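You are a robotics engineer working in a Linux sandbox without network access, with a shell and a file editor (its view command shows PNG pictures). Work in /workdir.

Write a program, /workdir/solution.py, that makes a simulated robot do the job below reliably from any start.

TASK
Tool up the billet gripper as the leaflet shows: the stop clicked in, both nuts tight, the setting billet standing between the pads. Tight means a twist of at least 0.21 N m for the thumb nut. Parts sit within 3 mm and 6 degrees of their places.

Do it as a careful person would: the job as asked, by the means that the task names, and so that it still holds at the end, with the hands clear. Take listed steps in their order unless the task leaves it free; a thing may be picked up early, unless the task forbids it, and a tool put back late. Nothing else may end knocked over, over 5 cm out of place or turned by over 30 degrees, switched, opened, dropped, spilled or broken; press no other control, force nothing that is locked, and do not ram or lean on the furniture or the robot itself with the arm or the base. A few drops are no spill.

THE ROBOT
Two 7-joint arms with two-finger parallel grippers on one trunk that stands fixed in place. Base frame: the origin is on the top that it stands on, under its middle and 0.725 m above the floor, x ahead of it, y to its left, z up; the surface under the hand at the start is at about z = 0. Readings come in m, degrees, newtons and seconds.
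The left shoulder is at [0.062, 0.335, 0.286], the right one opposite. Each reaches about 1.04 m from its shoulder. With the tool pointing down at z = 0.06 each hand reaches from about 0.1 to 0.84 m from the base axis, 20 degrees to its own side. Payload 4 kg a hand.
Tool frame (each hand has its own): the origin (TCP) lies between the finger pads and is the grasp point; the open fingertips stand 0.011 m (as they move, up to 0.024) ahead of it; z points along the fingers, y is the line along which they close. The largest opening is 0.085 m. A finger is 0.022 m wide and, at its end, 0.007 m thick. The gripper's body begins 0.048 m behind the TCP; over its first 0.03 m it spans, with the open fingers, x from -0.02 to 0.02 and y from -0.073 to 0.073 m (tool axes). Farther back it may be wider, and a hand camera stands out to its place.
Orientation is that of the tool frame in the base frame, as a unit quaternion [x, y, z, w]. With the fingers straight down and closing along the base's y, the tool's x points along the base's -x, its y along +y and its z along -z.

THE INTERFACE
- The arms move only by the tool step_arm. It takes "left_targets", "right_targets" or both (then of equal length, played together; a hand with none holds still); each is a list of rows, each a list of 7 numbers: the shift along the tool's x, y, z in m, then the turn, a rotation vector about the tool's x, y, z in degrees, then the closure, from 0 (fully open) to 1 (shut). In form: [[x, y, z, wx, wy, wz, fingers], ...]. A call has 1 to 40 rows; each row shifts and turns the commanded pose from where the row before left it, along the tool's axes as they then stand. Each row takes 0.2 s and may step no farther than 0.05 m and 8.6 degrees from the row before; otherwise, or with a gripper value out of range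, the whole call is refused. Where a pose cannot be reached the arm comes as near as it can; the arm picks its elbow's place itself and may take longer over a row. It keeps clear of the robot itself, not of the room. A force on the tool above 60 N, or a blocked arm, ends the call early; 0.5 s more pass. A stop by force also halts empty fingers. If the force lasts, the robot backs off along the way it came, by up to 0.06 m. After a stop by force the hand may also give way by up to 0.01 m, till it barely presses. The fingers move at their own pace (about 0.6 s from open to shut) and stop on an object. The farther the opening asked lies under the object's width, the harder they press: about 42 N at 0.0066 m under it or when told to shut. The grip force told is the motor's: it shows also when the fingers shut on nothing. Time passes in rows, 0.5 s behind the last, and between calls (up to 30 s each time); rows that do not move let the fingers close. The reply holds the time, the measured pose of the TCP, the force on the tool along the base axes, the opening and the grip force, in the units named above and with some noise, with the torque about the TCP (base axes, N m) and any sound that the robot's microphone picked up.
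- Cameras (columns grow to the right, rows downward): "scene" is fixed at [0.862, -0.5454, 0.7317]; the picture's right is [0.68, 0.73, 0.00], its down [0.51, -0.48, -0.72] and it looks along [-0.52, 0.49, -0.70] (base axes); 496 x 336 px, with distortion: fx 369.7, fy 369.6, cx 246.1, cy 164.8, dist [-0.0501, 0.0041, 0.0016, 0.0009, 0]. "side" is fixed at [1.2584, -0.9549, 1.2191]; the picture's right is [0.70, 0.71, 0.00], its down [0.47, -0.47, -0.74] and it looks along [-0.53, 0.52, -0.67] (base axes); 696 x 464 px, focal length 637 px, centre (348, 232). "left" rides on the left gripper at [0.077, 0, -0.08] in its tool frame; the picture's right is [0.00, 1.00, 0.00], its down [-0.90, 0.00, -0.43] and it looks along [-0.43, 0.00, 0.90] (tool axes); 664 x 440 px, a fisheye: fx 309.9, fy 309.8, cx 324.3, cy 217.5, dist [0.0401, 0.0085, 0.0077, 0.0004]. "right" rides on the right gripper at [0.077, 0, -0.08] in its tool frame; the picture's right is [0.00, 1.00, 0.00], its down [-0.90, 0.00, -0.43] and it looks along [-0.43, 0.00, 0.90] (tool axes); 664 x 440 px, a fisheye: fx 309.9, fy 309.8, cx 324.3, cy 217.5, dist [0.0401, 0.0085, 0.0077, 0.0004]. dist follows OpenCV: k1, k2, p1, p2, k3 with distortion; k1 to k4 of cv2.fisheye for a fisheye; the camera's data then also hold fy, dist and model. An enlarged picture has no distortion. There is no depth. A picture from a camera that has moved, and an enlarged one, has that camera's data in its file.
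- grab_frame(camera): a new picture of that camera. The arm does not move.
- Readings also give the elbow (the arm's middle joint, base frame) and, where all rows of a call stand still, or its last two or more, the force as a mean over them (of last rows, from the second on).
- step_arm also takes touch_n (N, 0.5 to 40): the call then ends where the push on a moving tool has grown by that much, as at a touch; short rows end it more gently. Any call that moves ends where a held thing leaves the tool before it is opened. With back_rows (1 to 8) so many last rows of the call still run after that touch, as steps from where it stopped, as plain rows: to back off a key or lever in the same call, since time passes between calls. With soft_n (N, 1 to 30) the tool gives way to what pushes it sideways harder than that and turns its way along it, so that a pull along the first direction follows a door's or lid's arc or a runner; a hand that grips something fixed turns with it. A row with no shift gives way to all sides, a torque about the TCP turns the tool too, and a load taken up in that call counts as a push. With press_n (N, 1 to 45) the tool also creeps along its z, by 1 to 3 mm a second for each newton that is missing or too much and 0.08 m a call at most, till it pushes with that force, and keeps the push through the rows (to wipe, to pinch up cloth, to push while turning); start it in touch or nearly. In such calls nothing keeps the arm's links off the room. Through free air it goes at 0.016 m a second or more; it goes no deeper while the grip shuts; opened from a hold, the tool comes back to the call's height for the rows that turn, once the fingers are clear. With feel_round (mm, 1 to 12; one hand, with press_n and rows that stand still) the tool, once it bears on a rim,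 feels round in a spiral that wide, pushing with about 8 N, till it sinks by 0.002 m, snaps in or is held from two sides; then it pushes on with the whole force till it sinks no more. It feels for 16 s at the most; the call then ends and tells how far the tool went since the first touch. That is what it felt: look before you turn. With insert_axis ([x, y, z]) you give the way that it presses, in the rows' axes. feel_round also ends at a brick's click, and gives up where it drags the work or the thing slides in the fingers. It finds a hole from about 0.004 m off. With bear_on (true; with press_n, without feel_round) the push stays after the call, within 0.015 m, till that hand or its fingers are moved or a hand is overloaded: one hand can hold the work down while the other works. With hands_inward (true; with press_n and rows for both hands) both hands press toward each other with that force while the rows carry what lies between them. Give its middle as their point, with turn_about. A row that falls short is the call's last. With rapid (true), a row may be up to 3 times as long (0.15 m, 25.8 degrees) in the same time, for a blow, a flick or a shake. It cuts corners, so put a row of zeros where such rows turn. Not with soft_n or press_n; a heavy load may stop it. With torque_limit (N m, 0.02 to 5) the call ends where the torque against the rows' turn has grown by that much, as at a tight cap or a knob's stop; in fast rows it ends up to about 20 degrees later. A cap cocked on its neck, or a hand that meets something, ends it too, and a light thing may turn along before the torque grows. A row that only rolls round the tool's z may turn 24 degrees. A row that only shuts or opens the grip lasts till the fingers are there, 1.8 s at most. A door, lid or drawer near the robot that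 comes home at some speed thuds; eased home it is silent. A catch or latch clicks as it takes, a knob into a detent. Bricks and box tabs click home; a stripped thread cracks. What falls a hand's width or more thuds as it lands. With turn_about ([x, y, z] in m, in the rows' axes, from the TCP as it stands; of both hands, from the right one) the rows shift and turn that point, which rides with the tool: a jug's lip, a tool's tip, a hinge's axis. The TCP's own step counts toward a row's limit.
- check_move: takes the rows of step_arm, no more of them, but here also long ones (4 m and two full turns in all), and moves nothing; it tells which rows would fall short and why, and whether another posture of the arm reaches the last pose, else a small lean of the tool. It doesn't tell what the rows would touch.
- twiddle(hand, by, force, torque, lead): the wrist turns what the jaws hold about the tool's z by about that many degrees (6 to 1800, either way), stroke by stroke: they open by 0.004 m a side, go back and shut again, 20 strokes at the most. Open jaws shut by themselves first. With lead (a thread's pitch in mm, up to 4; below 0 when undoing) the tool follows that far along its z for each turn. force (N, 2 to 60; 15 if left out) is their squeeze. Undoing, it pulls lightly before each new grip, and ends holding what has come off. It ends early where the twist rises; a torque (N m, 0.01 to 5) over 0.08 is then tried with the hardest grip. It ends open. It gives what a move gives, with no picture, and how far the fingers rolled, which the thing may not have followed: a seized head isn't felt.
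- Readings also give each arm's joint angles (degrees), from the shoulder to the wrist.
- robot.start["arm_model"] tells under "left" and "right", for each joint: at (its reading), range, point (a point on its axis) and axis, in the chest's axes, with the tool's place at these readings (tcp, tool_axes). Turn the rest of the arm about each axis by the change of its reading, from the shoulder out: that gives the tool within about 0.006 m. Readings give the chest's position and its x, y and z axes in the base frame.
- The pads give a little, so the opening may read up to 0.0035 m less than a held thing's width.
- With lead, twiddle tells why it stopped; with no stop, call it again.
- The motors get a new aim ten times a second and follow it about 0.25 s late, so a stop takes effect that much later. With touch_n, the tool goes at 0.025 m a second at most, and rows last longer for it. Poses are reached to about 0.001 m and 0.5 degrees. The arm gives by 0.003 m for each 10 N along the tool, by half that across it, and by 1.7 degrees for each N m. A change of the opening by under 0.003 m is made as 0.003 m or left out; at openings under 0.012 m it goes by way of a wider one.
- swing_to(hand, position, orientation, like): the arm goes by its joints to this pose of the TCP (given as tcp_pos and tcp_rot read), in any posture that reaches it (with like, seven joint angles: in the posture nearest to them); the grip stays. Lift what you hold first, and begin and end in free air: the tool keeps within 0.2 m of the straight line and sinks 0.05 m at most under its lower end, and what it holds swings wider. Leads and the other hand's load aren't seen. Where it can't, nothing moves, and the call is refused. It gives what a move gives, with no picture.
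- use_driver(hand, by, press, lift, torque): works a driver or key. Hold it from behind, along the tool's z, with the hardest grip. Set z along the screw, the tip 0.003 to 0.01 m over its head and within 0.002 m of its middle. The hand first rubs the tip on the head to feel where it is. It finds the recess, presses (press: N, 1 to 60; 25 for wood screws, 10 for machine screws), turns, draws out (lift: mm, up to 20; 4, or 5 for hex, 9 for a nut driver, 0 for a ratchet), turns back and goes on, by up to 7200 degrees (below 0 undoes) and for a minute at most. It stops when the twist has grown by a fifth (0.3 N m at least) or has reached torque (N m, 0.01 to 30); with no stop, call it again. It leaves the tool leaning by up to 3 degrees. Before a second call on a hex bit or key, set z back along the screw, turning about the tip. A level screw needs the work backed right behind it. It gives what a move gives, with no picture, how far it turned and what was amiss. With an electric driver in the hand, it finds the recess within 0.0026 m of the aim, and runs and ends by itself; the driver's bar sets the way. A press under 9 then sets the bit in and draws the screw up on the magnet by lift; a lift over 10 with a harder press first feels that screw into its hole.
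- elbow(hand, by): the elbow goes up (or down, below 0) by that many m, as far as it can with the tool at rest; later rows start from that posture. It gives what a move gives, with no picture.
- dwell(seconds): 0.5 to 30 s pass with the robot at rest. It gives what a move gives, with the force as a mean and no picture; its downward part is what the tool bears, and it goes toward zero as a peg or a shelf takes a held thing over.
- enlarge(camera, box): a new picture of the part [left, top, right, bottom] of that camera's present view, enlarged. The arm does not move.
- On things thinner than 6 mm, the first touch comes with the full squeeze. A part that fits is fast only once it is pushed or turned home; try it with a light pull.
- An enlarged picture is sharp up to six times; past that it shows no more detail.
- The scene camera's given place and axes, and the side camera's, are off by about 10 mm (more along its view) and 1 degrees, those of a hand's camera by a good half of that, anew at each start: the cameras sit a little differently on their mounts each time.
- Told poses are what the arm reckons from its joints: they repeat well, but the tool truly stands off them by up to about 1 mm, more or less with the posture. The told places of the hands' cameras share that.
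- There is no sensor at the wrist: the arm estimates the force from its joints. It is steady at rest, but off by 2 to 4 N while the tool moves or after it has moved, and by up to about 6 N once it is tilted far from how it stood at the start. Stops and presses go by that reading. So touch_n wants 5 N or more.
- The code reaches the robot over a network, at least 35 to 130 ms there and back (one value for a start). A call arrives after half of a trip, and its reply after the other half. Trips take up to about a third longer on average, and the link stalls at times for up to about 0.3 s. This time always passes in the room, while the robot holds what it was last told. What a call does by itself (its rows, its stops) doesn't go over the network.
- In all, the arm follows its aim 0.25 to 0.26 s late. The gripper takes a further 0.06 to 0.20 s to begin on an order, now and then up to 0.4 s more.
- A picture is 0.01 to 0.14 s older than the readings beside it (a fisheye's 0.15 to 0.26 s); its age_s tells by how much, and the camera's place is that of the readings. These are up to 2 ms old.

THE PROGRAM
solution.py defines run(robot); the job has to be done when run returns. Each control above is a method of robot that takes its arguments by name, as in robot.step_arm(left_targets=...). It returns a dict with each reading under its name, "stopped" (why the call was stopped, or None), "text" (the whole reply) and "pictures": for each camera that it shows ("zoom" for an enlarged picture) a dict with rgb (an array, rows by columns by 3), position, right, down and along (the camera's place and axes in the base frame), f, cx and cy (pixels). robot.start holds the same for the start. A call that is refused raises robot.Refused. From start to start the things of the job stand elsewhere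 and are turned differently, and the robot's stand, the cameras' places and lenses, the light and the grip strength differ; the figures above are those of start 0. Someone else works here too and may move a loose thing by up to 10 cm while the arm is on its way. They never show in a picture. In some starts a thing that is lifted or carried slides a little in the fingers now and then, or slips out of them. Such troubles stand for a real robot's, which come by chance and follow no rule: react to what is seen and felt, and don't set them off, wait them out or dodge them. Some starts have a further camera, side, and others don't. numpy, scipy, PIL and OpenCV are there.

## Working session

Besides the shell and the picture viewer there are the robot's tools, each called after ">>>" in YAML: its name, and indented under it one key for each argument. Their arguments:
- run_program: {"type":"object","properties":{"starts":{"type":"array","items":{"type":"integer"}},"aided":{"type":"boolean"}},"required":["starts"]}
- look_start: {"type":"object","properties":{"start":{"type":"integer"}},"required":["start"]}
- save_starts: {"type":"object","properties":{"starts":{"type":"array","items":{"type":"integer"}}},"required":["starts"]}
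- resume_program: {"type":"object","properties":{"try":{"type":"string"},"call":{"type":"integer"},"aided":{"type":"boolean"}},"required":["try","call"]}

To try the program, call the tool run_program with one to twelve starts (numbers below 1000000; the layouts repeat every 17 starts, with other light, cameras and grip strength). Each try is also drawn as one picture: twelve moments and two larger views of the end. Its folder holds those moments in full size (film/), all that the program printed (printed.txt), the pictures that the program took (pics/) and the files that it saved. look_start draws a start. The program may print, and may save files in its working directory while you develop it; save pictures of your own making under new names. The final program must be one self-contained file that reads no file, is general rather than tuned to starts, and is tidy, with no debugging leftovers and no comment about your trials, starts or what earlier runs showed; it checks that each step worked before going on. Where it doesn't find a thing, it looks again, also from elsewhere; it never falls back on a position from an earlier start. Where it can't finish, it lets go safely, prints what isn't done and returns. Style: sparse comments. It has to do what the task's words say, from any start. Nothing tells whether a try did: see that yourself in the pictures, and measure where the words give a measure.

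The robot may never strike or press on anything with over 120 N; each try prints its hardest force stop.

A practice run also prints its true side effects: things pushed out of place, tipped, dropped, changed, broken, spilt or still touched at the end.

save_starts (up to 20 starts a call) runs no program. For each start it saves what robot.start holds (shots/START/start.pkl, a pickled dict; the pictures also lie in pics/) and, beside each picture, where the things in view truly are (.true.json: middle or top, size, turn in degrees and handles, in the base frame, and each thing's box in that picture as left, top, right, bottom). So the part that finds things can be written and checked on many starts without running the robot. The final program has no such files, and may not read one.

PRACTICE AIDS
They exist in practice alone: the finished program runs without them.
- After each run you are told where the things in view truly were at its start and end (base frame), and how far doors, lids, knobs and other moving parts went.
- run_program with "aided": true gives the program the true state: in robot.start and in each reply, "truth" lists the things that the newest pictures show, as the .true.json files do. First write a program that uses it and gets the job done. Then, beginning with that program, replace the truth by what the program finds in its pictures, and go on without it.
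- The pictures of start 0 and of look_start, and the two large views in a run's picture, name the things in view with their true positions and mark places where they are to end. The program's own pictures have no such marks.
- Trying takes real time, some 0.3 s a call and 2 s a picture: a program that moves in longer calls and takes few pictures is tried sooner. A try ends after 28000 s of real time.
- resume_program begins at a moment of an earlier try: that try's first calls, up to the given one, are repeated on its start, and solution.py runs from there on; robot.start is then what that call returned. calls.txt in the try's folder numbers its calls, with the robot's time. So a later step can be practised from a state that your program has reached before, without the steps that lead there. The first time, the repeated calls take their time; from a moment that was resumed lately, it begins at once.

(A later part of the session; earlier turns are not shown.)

View /workdir/pics/m.png

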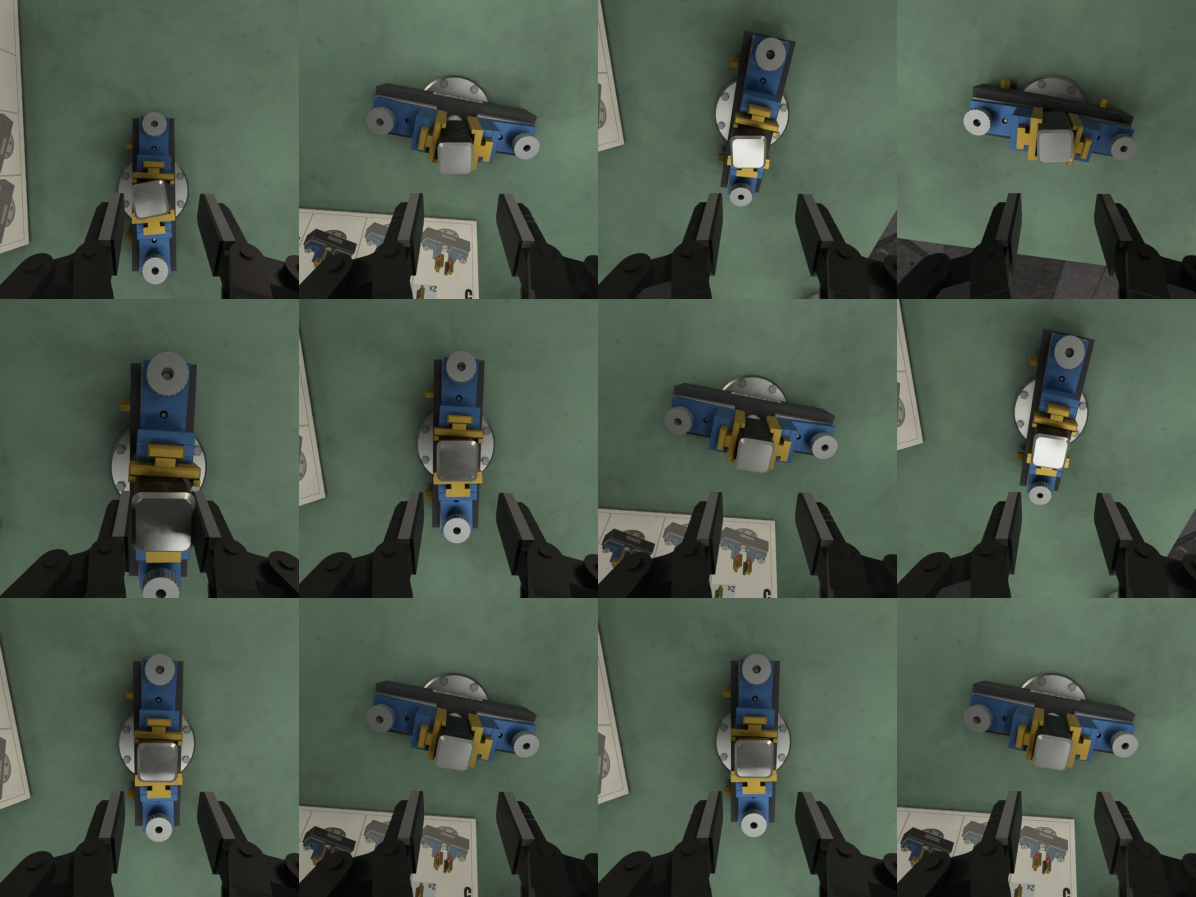

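```bash
cd /workdir && grep twiddle runs/010_start21/log.txt | cut -c1-260; grep -h twiddle runs/010_start29/log.txt | cut -c1-260; grep -hE "c4(4[5-9]|[56][0-9]|7[0-9]|8[0-9]|9[0-3]) " runs/012_start45/log.txt | grep -vE "route" | cut -c1-170 | head -40; for r in runs/01[012]_*; do echo $r $(grep -oE " w 0.0(37|38)[0-9]* [0-9.]+" $r/moves.txt | awk '$3>8{s+=$3;n++}END{print s/n}'); done
```

```text
[343 c166 v34]    reply twiddle by=720 lead=1.25 torque=0.2 ['fingers rolled: 720.0', 'strokes: 5']
[403 c168 v34]    reply twiddle by=720 lead=1.25 torque=0.2 ['fingers rolled: 720.0', 'strokes: 5']
[462 c170 v34]    reply twiddle by=720 lead=1.25 torque=0.2 ['fingers rolled: 720.0', 'strokes: 5']
[484 c172 v34]    reply twiddle by=720 lead=1.25 torque=0.2 ['fingers rolled: 12.0', 'strokes: 2', 'stopped: the twist at the wrist rose to the torque asked for']
[497 c173 v34]    reply twiddle by=20 lead=1.25 torque=0.25 ['fingers rolled: 20.0', 'strokes: 2']
[510 c174 v34]    reply twiddle by=20 lead=1.25 torque=0.3 ['fingers rolled: 20.0', 'strokes: 2']
[515 c175 v34]    reply twiddle by=20 lead=1.25 torque=0.35 ['fingers rolled: 20.0', 'strokes: 1']
[641 c230 v42]    reply twiddle by=720 lead=1.25 torque=0.2 ['fingers rolled: 720.0', 'strokes: 5']
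[701 c232 v42]    reply twiddle by=720 lead=1.25 torque=0.2 ['fingers rolled: 720.0', 'strokes: 5']
[761 c234 v42]    reply twiddle by=720 lead=1.25 torque=0.2 ['fingers rolled: 720.0', 'strokes: 5']
[782 c236 v42]    reply twiddle by=720 lead=1.25 torque=0.2 ['fingers rolled: 2.0', 'strokes: 2', 'stopped: the twist at the wrist rose to the torque asked for']
[794 c237 v42]    reply twiddle by=20 lead=1.25 torque=0.25 ['fingers rolled: 1.0', 'strokes: 2', 'stopped: the twist at the wrist rose to the torque asked for']
[806 c238 v42]    reply twiddle by=20 lead=1.25 torque=0.3 ['fingers rolled: 20.0', 'strokes: 2']
[812 c239 v42]    reply twiddle by=20 lead=1.25 torque=0.35 ['fingers rolled: 20.0', 'strokes: 1']
[340 c192 v34]    reply twiddle by=720 lead=1.25 torque=0.2 ['fingers rolled: 720.0', 'strokes: 5']
[399 c194 v34]    reply twiddle by=720 lead=1.25 torque=0.2 ['fingers rolled: 720.0', 'strokes: 5']
[459 c196 v34]    reply twiddle by=720 lead=1.25 torque=0.2 ['fingers rolled: 720.0', 'strokes: 5']
[480 c198 v34]    reply twiddle by=720 lead=1.25 torque=0.2 ['fingers rolled: 2.0', 'strokes: 2', 'stopped: the twist at the wrist rose to the torque asked for']
[492 c199 v34]    reply twiddle by=20 lead=1.25 torque=0.25 ['fingers rolled: 1.0', 'strokes: 2', 'stopped: the twist at the wrist rose to the torque asked for']
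[497 c200 v34]    reply twiddle by=20 lead=1.25 torque=0.3 ['fingers rolled: 20.0', 'strokes: 1']
[502 c201 v34]    reply twiddle by=20 lead=1.25 torque=0.35 ['fingers rolled: 20.0', 'strokes: 1']
[616 c251 v42]    reply twiddle by=720 lead=1.25 torque=0.2 ['fingers rolled: 720.0', 'strokes: 5']
[675 c253 v42]    reply twiddle by=720 lead=1.25 torque=0.2 ['fingers rolled: 720.0', 'strokes: 5']
[734 c255 v42]    reply twiddle by=720 lead=1.25 torque=0.2 ['fingers rolled: 720.0', 'strokes: 5']
[756 c257 v42]    reply twiddle by=720 lead=1.25 torque=0.2 ['fingers rolled: 11.0', 'strokes: 2', 'stopped: the twist at the wrist rose to the torque asked for']
[767 c258 v42]    reply twiddle by=20 lead=1.25 torque=0.25 ['fingers rolled: 2.0', 'strokes: 2', 'stopped: the twist at the wrist rose to the torque asked for']
[772 c259 v42]    reply twiddle by=20 lead=1.25 torque=0.3 ['fingers rolled: 20.0', 'strokes: 1']
[785 c260 v42]    reply twiddle by=20 lead=1.25 torque=0.35 ['fingers rolled: 20.0', 'strokes: 2']
[837 c446 v87] load setting billet 0.921 [ 0.41 -0.08 -0.95  0.   -0.02  0.  ]
[837 c446 v87] body seen 0.584 [ 0.1   0.23  0.04  0.01  0.   -0.01]
[837 c446 v87]   mounted jaw pad 0.973 [ 0.07 -0.18  0.29 -0.    0.    0.11]
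[837 c446 v87]   mounted jaw pad 0.923 [ 0.85 -0.46 -0.18 -0.    0.   -0.29]
[838 c447 v87] FORCED DROP above setting billet [492.9 -67.2 244.5] yaw -0.6 tilt 150.2
[841 c449 v87] SETBACK the setting billet is not in the jaws
[844 c452 v87] === STEP setting billet call 452 view 87
[845 c454 v88] body seen 0.898 [ 0.05  0.07  0.29 -0.    0.   -0.  ]
[845 c454 v88]   mounted setting billet 0.338 [ 1.82  1.69 33.22 -0.    0.    0.03]
[849 c457 v89] body seen 0.743 [-0.51  0.45 -0.55  0.01  0.   -0.  ]
[849 c457 v89]   mounted setting billet 0.396 [ 1.36  1.24 11.87  0.   -0.    4.04]
[856 c460 v90] body seen 0.929 [ 0.35 -0.55  0.26 -0.    0.    0.01]
[856 c460 v90]   mounted setting billet 0.214 [ 0.79  1.03  1.6  -0.    0.    3.8 ]
[863 c463 v91] body seen 0.813 [ 0.43 -0.23 -0.4  -0.    0.    0.  ]
[863 c463 v91]   mounted setting billet 0.251 [-0.77  0.17  7.53  0.   -0.    2.24]
[870 c466 v92] body seen 0.774 [-0.02  0.67  0.33  0.   -0.    0.  ]
[870 c466 v92]   mounted setting billet 0.385 [-1.21  1.11  4.69  0.   -0.    4.62]
[870 c466 v92] SETBACK the setting billet is not seen in its place
[872 c468 v92] === STEP setting billet call 468 view 92
[888 c478 v95] setting billet [([0.191, 0.453], 0.35)]
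[897 c481 v96] setting billet [([0.191, 0.453], 0.35)]
[897 c481 v96] stray setting billet [500. -50. 102.] 0.144 [498.6 -61.5  72.2] yaw 10.1 tilt 1.0 0.515
[897 c481 v96] stray setting billet [ 500. -100.  102.] 0.129 [498.6 -61.5  72.2] yaw -169.9 tilt 1.0 0.515
[897 c481 v96] stray setting billet [530. -70. 147.] 0.105 [504.  -73.7  75.4] yaw -169.1 tilt 10.4 0.377
[897 c481 v96] stray setting billet [ 450. -100.   87.] 0.096 [492.6 -62.   72.8] yaw 10.1 tilt 5.3 0.429
[897 c481 v96] stray setting billet [530. -20. 132.] 0.086 [502.6 -55.7  72. ] yaw -169.0 tilt 4.2 0.455
[942 c484 v97] setting billet [([0.262, 0.454], 0.35)]
[953 c487 v98] setting billet [([0.262, 0.454], 0.35)]
[964 c490 v99] setting billet [([0.186, 0.453], 0.34)]
[975 c493 v100] setting billet [([0.186, 0.453], 0.34)]
[975 c493 v100] stray setting billet [500. -40.  87.] 0.16 [499.1 -61.3  71.9] yaw 10.7 tilt 0.6 0.562
[975 c493 v100] stray setting billet [500. -90. 102.] 0.147 [505.5 -62.8  73.2] yaw -169.3 tilt 4.4 0.502
[975 c493 v100] stray setting billet [460. -50. 132.] 0.119 [492.7 -48.6  75.5] yaw 10.0 tilt 10.7 0.394
[975 c493 v100] stray setting billet [540. -30. 117.] 0.104 [501.7 -60.4  72.2] yaw -168.6 tilt 1.6 0.563
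[975 c493 v100] stray setting billet [540. -80. 147.] 0.086 [501.3 -66.7  75.4] yaw -171.2 tilt 3.3 0.406
[975 c493 v100] FOUND setting billet [501.7 -60.4  72.2] yaw -168.6 tilt 1.6 centre [500.58 -60.42 112.15] truth [([0.5, -0.062, 0.113], 0)]
[975 c493 v100] pick setting billet [495.7 -61.2 156. ] yaw 11.5 tilt 163.4 8.406 [ 36.  27.  -0. 104.  13.  35. -34.] put None
runs/010_start10 41.4586
runs/010_start21 20.8583
runs/010_start29 22.7567
runs/011_start34 31.7423
runs/011_start35 28.7654
runs/011_start37 41.704
runs/012_start36 27.8778
runs/012_start39 38.698
runs/012_start45 23.8036
```

```bash
cd /workdir && wc -l src/*.py dev/*.py && cat dev/build.py dev/ed.py dev/brief.sh
```

```text
   157 src/a_geom.py
   184 src/b_parts.py
   445 src/c_vision.py
   235 src/d_arm.py
   176 src/e_grips.py
   429 src/f_job.py
    26 dev/base.py
    10 dev/build.py
    19 dev/cam0.py
    65 dev/dbg.py
    35 dev/drops.py
   105 dev/e1.py
    91 dev/e2.py
   198 dev/e3.py
    48 dev/e4.py
   101 dev/e5.py
    15 dev/e6.py
     7 dev/ed.py
    85 dev/exp.py
    90 dev/geo.py
    35 dev/kin.py
     9 dev/mont.py
    14 dev/nutturn.py
     1 dev/quick.py
    41 dev/refit.py
  1687 dev/sol.py
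  1436 dev/solution_v1_devbuild.py
  1514 dev/solution_v2_devbuild.py
     1 dev/strict.py
     9 dev/t1.py
     7 dev/t2.py
    13 dev/t3.py
     8 dev/t4.py
    21 dev/tfall.py
    57 dev/tplan.py
    27 dev/tsurvey.py
    24 dev/vw.py
  7425 total
import glob,sys,re
final='final' in sys.argv
src=''.join(open(f).read() for f in sorted(glob.glob('/workdir/src/[a-z]_*.py')))
if final:
    src=''.join(l for l in src.splitlines(True) if not l.rstrip().endswith('#dbg'))
else:
    src+=open('/workdir/dev/dbg.py').read()
    for f in sys.argv[1:]:
        if f.endswith('.py'): src+='\n'+open(f).read()
open('/workdir/dev/sol.py' if 'lib' in sys.argv else '/workdir/solution.py','w').write(src)
def sub(f,*pairs):
    s=open('/workdir/src/'+f).read()
    for a,b in pairs:
        if isinstance(a,tuple): a=s[s.index(a[0]):s.index(a[1],s.index(a[0])) if a[1] else None]
        assert a in s,(f,a)
        s=s.replace(a,b)
    open('/workdir/src/'+f,'w').write(s)
grep -E "${2:-SETBACK|FORCED|FOUND|pick |gone|other|no view|refused}" /workdir/runs/$1/log.txt | sed -E 's/ +/ /g; s/gripper //; s/setting //; s/\[[-0-9. ]*\] put/put/; s/ put None//; s/stopped \(right hand\): //; s/; the commanded.*//' | cut -c1-190
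```

```bash
cd /workdir && cat src/f_job.py
```

```text
# ---------------------------------------------------------------- the job

SURVEY = ((0.2, 0.12, 0), (0.56, -0.1, 270), (0.27, -0.1, 270), (0.2, 0.12, 180), (0.27, -0.1, 90), (0.56, -0.1, 90))
FURTHER = ((0.62, -0.2, 0), (0.42, -0.25, 300), (0.42, 0.05, 30), (0.3, 0.2, 270), (0.4, -0.2, 180), (0.6, -0.1, 160))
SEARCH_HEIGHT = 0.25
CLOSE_UP = [150, 35, 500, 385]
FINE = (4, 2.5, 1.5, 1, 0.6, 0.4)
IN_JAWS = np.array([5 * MM, MM, MM, 0.03 * DEG, 0.03 * DEG, 0.2 * DEG])
IN_SEAT = np.array([MM, MM, MM, 0.03 * DEG, 0.03 * DEG, 2 * DEG])
PROBES = np.array([(0, 0), (0, 0), (0.6, 0), (-0.6, 0), (0, 0.6), (0, -0.6), (1.2, 0), (-1.2, 0), (1.9, 0), (-1.9, 0)]) * MM
NUT_WIDTH, PITCH = 29 * MM, 1.25
TIGHT, FIRM = 0.21, 0.35    # N m: the twist that a nut must bear, and the one it is given if the grip allows


class Job:
    def __init__(self, robot):
        self.robot, self.bench, self.seats = robot, Bench(), leaflet_order()
        self.arm, self.idle = Arm(robot, 'right'), Arm(robot, 'left')
        self.pilot = Pilot(self.arm, self.idle, self.bench)
        self.lens = Lens(np.eye(4), bench_tint([robot.start['pictures']['right']]))
        self.load = self.grip = self.held = None

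    def look(self, close=False):
        self.arm.rest()
        if close:
            picture = self.robot.enlarge(camera='right', box=CLOSE_UP)['pictures']['zoom']
        else:
            picture = self.robot.grab_frame(camera='right')['pictures']['right']
        log_view(self, picture)  #dbg
        return View(picture, self.lens, self.arm.T, self.arm.width)

    def look_from(self, poses, close=False):
        for T in poses:
            try:
                self.pilot.travel(T)
            except Setback as setback:
                log('no view', setback)  #dbg
                continue
            yield self.look(close)

    def lookouts(self, point, distance):
        """Up to four free poses from which the hand camera sees a point from different sides."""
        poses = []
        for yaw in (0, 90, 180, 270):
            for back, inward, more in product((0, 0.06, 0.12), (0, 0.15, 0.3, -0.4), (10, 35, -15)):
                x, y, _ = point + inward * (self.arm.base - point)
                T = pointing_down(x, y, point[2] + distance + back, yaw + more)
                joints = self.pilot.posture(T)[0]
                if joints is not None and self.pilot.hand_gap(Hand(self.arm.width), T) > 0.025:
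                    poses.append((joints[0, 6] * -np.sign(self.arm.joints[6]), T))
                    break
        return [T for _, T in sorted(poses, key=lambda entry: entry[0])]

    def park_idle_arm(self, x, y, z, yaw):
        T = pointing_down(x, y, z, yaw)
        self.idle.swing(T, self.idle.inverse(T)[0])

    def survey(self):
        for arm, height in ((self.idle, 0.38), (self.arm, 0.35)):
            arm.move(shifted(arm.T, UP * max(0, height - arm.T[2, 3])))
        self.park_idle_arm(0.45, 0.27, 0.42, 20)
        views = []
        for x, y, yaw in SURVEY + FURTHER:
            T = pointing_down(x, y, 0.33, yaw)
            self.arm.swing(T, self.arm.inverse(T)[0])
            views.append(self.look())
            if len(views) >= len(SURVEY) and self.bench.find_body(views):
                break
        else:
            raise Setback('the gripper body was not found')
        self.bench.find_surroundings(views)
        if self.bench.wall and self.bench.wall[0] == 0:
            self.park_idle_arm(0.33, 0.6, 0.45, 60)
        body = self.bench.body
        close_ups = list(self.look_from(self.lookouts(body.centre, 0.15), close=True))
        body.T, score = track(BODY.shape, body.T, views + close_ups, FINE, ON_BENCH / 4, lens_doubt=spread(2, 0.3))
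        log('calibrated', fmt(body.T), score, fo(offset(np.eye(4), self.lens.mount)))  #dbg
        self.bench.find_parts(views)
        further = self.look_from(pointing_down(x, y, 0.33, yaw) for x, y, yaw in FURTHER)
        while self.bench.missing() and (view := next(further, None)):
            views.append(view)
            self.bench.find_parts(views)

    def search(self):
        """Looks for the missing parts: where they were lost, then on the body, then all over the bench."""
        bench, views = self.bench, []
        places = [p.lost_at for p in bench.missing() if p.lost_at is not None] + [bench.body.T[:3, 3]]
        self.arm.set_opening(0.085)
        poses = [T for place in places for T in self.lookouts(place, SEARCH_HEIGHT)]
        for view in self.look_from(poses + [pointing_down(x, y, 0.33, yaw) for x, y, yaw in SURVEY + FURTHER]):
            views.append(view)
            if len(views) >= 3:
                bench.forget_moved(views)
                bench.find_parts(views, fallen=True, least=0.7 if len(views) < 10 else 0.5)
            if len(views) % 4 == 0:
                for part in bench.missing():
                    bench.find_stray(part, views)
            if not bench.missing():
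                break
        for part in bench.parts:
            part.lost_at = None

    def carrying(self):
        return Hand(self.grip.width, (self.load.kind.bulk, self.held), (self.load,))

    def holds_load(self):
        return self.load is not None and -7 * MM < self.arm.width - self.grip.width < 3 * MM

    def check_load(self):
        if not self.holds_load():
            raise Setback(f'the {self.load.kind.name} is not in the jaws')
        self.load.T = self.arm.T @ self.held

    def confirm(self, part, pick):
        """Looks at a part from close by. True if it stands as the pick expects."""
        kind, views, screens = part.kind, [self.look(), self.look(close=True)], self.bench.screens(part)
        doubt = ON_BENCH * [1, 1, 0.5, 1, 1, 1 if kind.period or abs(pick.part[2, 2]) < 0.99 else 1e-3]
        T, score = track(kind.shape, pick.part, views[1:], FINE, doubt, blockers=screens)
        log('confirm', kind.name, fmt(T), score, fo(offset(pick.part, T)))  #dbg
        if score < 0.7:
            leaning, fit = track(kind.shape, T, views[1:], FINE, spread(1.5, 4), pose(part.centre), screens)
            fits = [(T, score + 0.03), (leaning, fit - 0.1)]
            guess = self.bench.identify(part, views, part.centre * [1, 1, 0], 0.03, range(len(kind.downs)))[0]
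            if guess is not None:
                fits.append(track(kind.shape, guess, views[1:], FINE, doubt, blockers=screens))
            T, score = best_fit(fits)
            log('  other', fmt(T), [round(f[1], 2) for f in fits])  #dbg
        if score > 0.45:
            part.T = T
        else:
            part.lose()
        self.bench.forget_moved(views[:1])
        return part.T is not None and within(part.T, pick.part, 5, 8)

    def pick_up(self, part, pick):
        arm, tool, held = self.arm, part.T @ pick.grip.tool, inv(pick.grip.tool)
        part.failed.append(tool)
        if arm.move(tool @ pose(-UP * 0.05), touch_n=10) or arm.move(tool, 0.025, touch_n=8) or not within(arm.T, tool, 3, 3):
            raise Setback(f'the hand did not get down to the {part.kind.name}')
        log('at part', fo(offset(tool, arm.T)))  #dbg
        self.load, self.grip = part, pick.grip
        arm.set_opening(0)
        arm.stay(2)
        self.held = nudged(held, offset(held, inv(arm.T) @ part.T) * [1, 0, 1, 0, 1, 0])
        self.check_load()
        stuck = arm.move(shifted(arm.T, (pick.loaded - pick.tool)[:3, 3]), 0.025, touch_n=20)
        self.check_load()
        if stuck:
            self.release()
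            raise Setback(f'the {part.kind.name} does not come free')
        part.failed.pop()

    def measure_load(self, view):
        """Finds how the part sits in the jaws, also if it has slid or turned in them."""
        kind, tool, screens = self.load.kind, self.arm.T, self.bench.screens(self.load)
        pads = tool @ pose(UP * (fingertip(self.grip.width) - 0.01))

        def fit(x, z, lean, turning):
            guess = pads @ pose((x * MM, 0, z * MM)) @ turn('y', lean) @ inv(pads) @ tool @ self.held
            doubt = IN_JAWS * [1, 1, 1, 1, 200 if turning else 1, 1 if kind.period else 0.01]
            T, score = track(kind.shape, guess, [view], FINE, doubt, pads, screens)
            return T, score - 0.06 * turning - 0.002 * (abs(x) + abs(z) + abs(lean))

        T, score = best_fit(fit(0, 0, 0, turning) for turning in (False, True))
        if score < 0.7:
            slides = product((0, 6, -6), (0, 5, 10, 15, -5), (0, 12, -12))
            T, score = best_fit(fit(x, z, lean, turning) for x, z, lean in slides for turning in {lean != 0, True})
        log('load', kind.name, score, fo(offset(self.held, inv(tool) @ T)))  #dbg
        if score < 0.3:
            raise Setback(f'the {kind.name} cannot be made out in the jaws')
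        self.held, self.load.T = inv(tool) @ T, T

    def release(self):
        self.arm.set_opening(self.grip.opening)
        self.load = None

    def withdraw(self, distance):
        self.arm.move(self.arm.T @ pose(-UP * distance), 0.08)

    def put_down(self, put):
        self.pilot.travel(put.loaded, put.joints[2], self.carrying())
        self.check_load()
        with suppress(Setback):
            self.measure_load(self.look(close=True))
        tool = put.part @ inv(self.held)
        if not self.arm.move(shifted(tool, UP * 5 * MM), 0.025, touch_n=8):
            self.arm.move(shifted(self.arm.T, -UP * 6 * MM), 0.006, touch_n=5)
        self.check_load()
        self.load.T = shifted(put.part, (self.load.T - put.part)[:3, 3] * [1, 1, 0])
        self.release()
        self.withdraw(apart(put.tool, put.empty)[0])

    def fetch(self, seat):
        """Gets a part for the seat into the jaws, in a grip that it can be mounted with."""
        for _ in range(12):
            if not self.bench.loose(seat.kind) or any(p.lost_at is not None for p in self.bench.missing()):
                self.search()
            loose = self.bench.loose(seat.kind)
            plans = [(part, *plan) for part in loose if (plan := Planner(self.pilot, part, seat).plan(part.T))]
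            if not plans:
                raise Setback(f'no {seat.kind.name} can be ' + ('gripped' if loose else 'found'))
            part, pick, put = min(plans, key=lambda plan: plan[1].cost + 10 * (plan[2] is not None))
            log('pick', part.kind.name, fmt(pick.tool), pick.cost, pick.joints[0].round(), 'put', put and fmt(put.tool))  #dbg
            self.arm.set_opening(pick.grip.opening)
            self.pilot.travel(pick.empty, pick.joints[1])
            if self.confirm(part, pick) and all(p.lost_at is None for p in self.bench.parts):
                self.pick_up(part, pick)
                if put is None:
                    return
                self.put_down(put)
        raise Setback(f'no good grip on the {seat.kind.name} was reached')

    def measure_body(self, view):
        """Finds the body as the arm's present posture shows it."""
        body = self.bench.body
        T, score = track(BODY.shape, body.T, [view], FINE[1:], spread(0.5, 0.02), blockers=self.bench.screens(body))
        log('body seen', score, fo(offset(body.T, T)))  #dbg
        if score > 0.4:
            change = T @ inv(body.T)
            for thing in [body] + [p for p in self.bench.parts if p.mounted]:
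                thing.T = change @ thing.T

    def measure_mounted(self, seat, views):
        """Finds a part in its seat, or standing proud of it. True if it is there."""
        part, target = seat.part, seat.target(self.bench.body)
        doubt = IN_SEAT * ([1] if part.kind.period else [0.1, 0.1, 3, 1, 1, 1e-3])

        def fit(height):
            return track(part.kind.shape, shifted(target, UP * height), views, FINE[1:], doubt, blockers=self.bench.screens(part))

        T, score = fit(0)
        if score < 0.7:
            T, score = best_fit(map(fit, np.arange(0, seat.entry, 2.5 * MM)))
        log('  mounted', part.kind.name, score, fo(offset(target, T)))  #dbg
        if score > 0.45:
            part.T = T
        return score > 0.45

    def bring_load(self, point, speed, **options):
        stopped = self.arm.move(shifted(self.arm.T, point - self.load.T[:3, 3]), speed, **options)
        self.check_load()
        log('  brought', (self.load.T[:3, 3] - point) / MM, bool(stopped))  #dbg
        return stopped

    def insert(self, seat):
        """Lines the held part up with its seat and lowers it in, feeling round if it lands on the rim."""
        part, arm = self.load, self.arm
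        mounting = Planner(self.pilot, part, seat).at_seat(self.grip)
        if mounting is None:
            raise Setback(f'the seat of the {seat.kind.name} cannot be reached')
        twin = inv(seat.target(self.bench.body)) @ mounting.part
        self.pilot.travel(mounting.loaded, mounting.joints[2], self.carrying())
        self.check_load()
        view = self.look(close=True)
        self.measure_load(view)
        self.measure_body(view)
        for guide in seat.guides:
            self.measure_mounted(guide, [view])
        target = seat.target(self.bench.body) @ twin
        for attempt, probe in enumerate(PROBES):
            if self.pilot.hand_gap(Hand(self.grip.width, None, (part,)), shifted(target, UP * seat.proud) @ inv(self.held)) < -2 * MM:
                raise Setback(f'the {seat.kind.name} has slid too far in the jaws')
            goal = target[:3, 3] + np.r_[arm.T[:2, :2] @ probe, 0]
            if attempt == 0 or apart(part.T, target)[1] > 0.8:
                arm.move(shifted(target, UP * (seat.entry + (0.02 if attempt else 0.032))) @ inv(self.held), 0.06)
                self.check_load()
            for _ in range(2):
                self.bring_load(goal + UP * (seat.entry + 10 * MM), 0.025, touch_n=8)
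                self.bring_load(goal + UP * (seat.entry + 2.5 * MM), 0.012, touch_n=6)
                if norm((part.T[:3, 3] - goal)[:2]) < 0.35 * MM:
                    break
            for force in (6, 10):
                self.bring_load(part.T[:3, 3] * [1, 1, 0] + UP * (goal[2] - 1.5 * MM), 0.008, touch_n=force)
                if not seat.proud + MM < part.T[2, 3] - goal[2] < seat.entry - 1.5 * MM:
                    break
            self.measure_load(self.look(close=True))
            log('inserted', attempt, fo(offset(target, part.T)))  #dbg
            if part.T[2, 3] - goal[2] < seat.proud + 2 * MM:
                seat.take(part, part.T @ inv(twin))
                self.release()
                return
            self.bring_load(part.T[:3, 3] * [1, 1, 0] + UP * (goal[2] + seat.entry + 15 * MM), 0.03)
            self.measure_load(self.look(close=True))
        raise Setback(f'the {seat.kind.name} does not go into its seat')

    def inspect(self, seat):
        """Looks at a mounted part, from other sides too if need be. Returns how far it stands above its place."""
        place = self.bench.body.T @ seat.place
        for view in chain([self.look(close=True)], self.look_from(self.lookouts(place[:3, 3], 0.12 + seat.entry), close=True)):
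            self.measure_body(view)
            if self.measure_mounted(seat, [view]):
                error = offset(self.bench.body.T @ seat.place, seat.part.T)
                log('inspect', seat.kind.name, fo(error))  #dbg
                if norm(error[:2]) < 3 * MM and norm(error[3:]) < 6 * DEG:
                    return error[2]
        seat.vacate().lose()
        raise Setback(f'the {seat.kind.name} is not seen in its place')

    def centre_over(self, seat, height):
        x, y, z = seat.target(self.bench.body)[:3, 3]
        yaw = np.arctan2(-self.arm.T[0, 1], self.arm.T[1, 1]) / DEG
        if self.arm.move(pointing_down(x, y, z + height, yaw), 0.025, touch_n=12):
            raise Setback(f'the hand met something over the {seat.kind.name}')

    def stand_over(self, seat):
        point = seat.target(self.bench.body)[:3, 3]
        if norm((self.arm.T[:3, 3] - point)[:2]) > 0.04:
            poses = [pointing_down(*point + UP * 0.1, yaw) for yaw in (90, 180, 270)]
            self.pilot.travel(min(poses, key=lambda T: self.pilot.posture(T)[1]))

    def click_in(self, seat):
        """Presses the end stop home with the shut jaws."""
        arm = self.arm
        for force in (28, 40):
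            if 'snap' not in arm.heard:
                self.stand_over(seat)
                arm.set_opening(0)
                self.centre_over(seat, STOP.height + fingertip(0) + 12 * MM)
                arm.move(shifted(arm.T, -UP * 14 * MM), 0.01, touch_n=6)
                arm.stay(10, press_n=force)
                self.withdraw(0.05)
        arm.set_opening(0.05)
        if self.inspect(seat) > (2 if 'snap' in arm.heard else 0.7) * MM:
            arm.heard = ''
            raise Setback('the end stop has not clicked in')

    def twist(self, degrees, torque):
        """Turns the nut. Returns how far the jaws rolled, and whether the torque was reached."""
        reply = self.arm.read(self.robot.twiddle(hand='right', by=degrees, lead=PITCH, torque=torque))
        return reply['fingers rolled'], 'torque' in (reply['stopped'] or '')

    def tighten(self, seat, height):
        self.arm.set_opening(NUT_WIDTH + PLAY)
        self.stand_over(seat)
        self.centre_over(seat, fingertip(NUT_WIDTH) + height + NUT.height + 10 * MM)
        for _ in range(5):
            self.centre_over(seat, fingertip(NUT_WIDTH) + max(7.5 * MM, height + 3 * MM))
            rolled, tight = self.twist(800, TIGHT)
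            height = max(0.0, height - rolled / 360 * PITCH * MM)
            if tight:
                break
        self.twist(20, FIRM)
        self.withdraw(0.06)
        if self.inspect(seat) > 1.2 * MM or not tight:
            raise Setback('the thumb nut is not tight')

    def mount(self, seat):
        if seat.part is None:
            self.fetch(seat)
            self.arm.heard = ''
            self.insert(seat)
            self.withdraw(0.07)
        height = self.inspect(seat)
        if seat.kind is STOP:
            self.click_in(seat)
        elif seat.kind is NUT:
            self.tighten(seat, height)
        elif height > 2.5 * MM:
            seat.vacate()
            raise Setback(f'the {seat.kind.name} is not right down')
        seat.done = True

    def rise(self, hand, direction):
        for distance in np.arange(0, 0.16, 0.02):
            T = shifted(self.arm.T, direction * distance)
            if min(self.pilot.hand_gap(hand, T), self.pilot.height(hand, T) - 0.03) > 0.025:
                break
        self.arm.move(T, 0.06)

    def clear_hand(self):
        self.rise(Hand(self.arm.width), -self.arm.T[:3, 2])
        high = self.pilot.raised(self.arm.joints, SEARCH_HEIGHT)
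        if high is not None:
            with suppress(Setback):
                self.arm.swing(self.arm.forward(high)[1][0], high)

    def recover(self, seat):
        """Empties the hand safely and gets it into free air."""
        arm, load = self.arm, self.load
        arm.rest()
        if self.holds_load():
            self.rise(self.carrying(), UP)
            planner, grip = Planner(self.pilot, load, seat), replace(self.grip, tool=inv(self.held))
            for put in islice(chain(*(planner.put_downs(grip, regrips) for regrips in range(3))), 1):
                with suppress(Setback):
                    self.put_down(put)
        if self.holds_load():
            arm.move(shifted(arm.T, -UP * arm.T[2, 3]), 0.025, touch_n=7)
        if self.load:
            load.T, target = arm.T @ self.held, seat.target(self.bench.body)
            self.release()
            if norm((load.T - target)[:2, 3]) < 0.015:
                seat.take(load, target)
            else:
                load.lose()
        self.clear_hand()

    def persist(self, seat):
        for tries_left in reversed(range(8)):
            log_state(self, seat)  #dbg
            try:
                return self.mount(seat)
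            except (Setback, self.robot.Refused) as setback:
                log('SETBACK', setback)  #dbg
                if LOG.get('strict'): raise  #dbg
                self.recover(seat)
                if not tries_left:
                    raise

    def work(self):
        self.survey()
        for seat in self.seats:
            if seat.done: continue  #dbg
            self.persist(seat)
        self.clear_hand()


def run(robot):
    robot = watched(robot)  #dbg
    job = Job(robot)
    restore(job)  #dbg
    try:
        job.work()
    except (Setback, robot.Refused) as setback:
        print(f'Stopped: {setback}. Not done:', ', '.join(seat.kind.name for seat in job.seats if not seat.done))
    else:
        print('The gripper is tooled up.')
```

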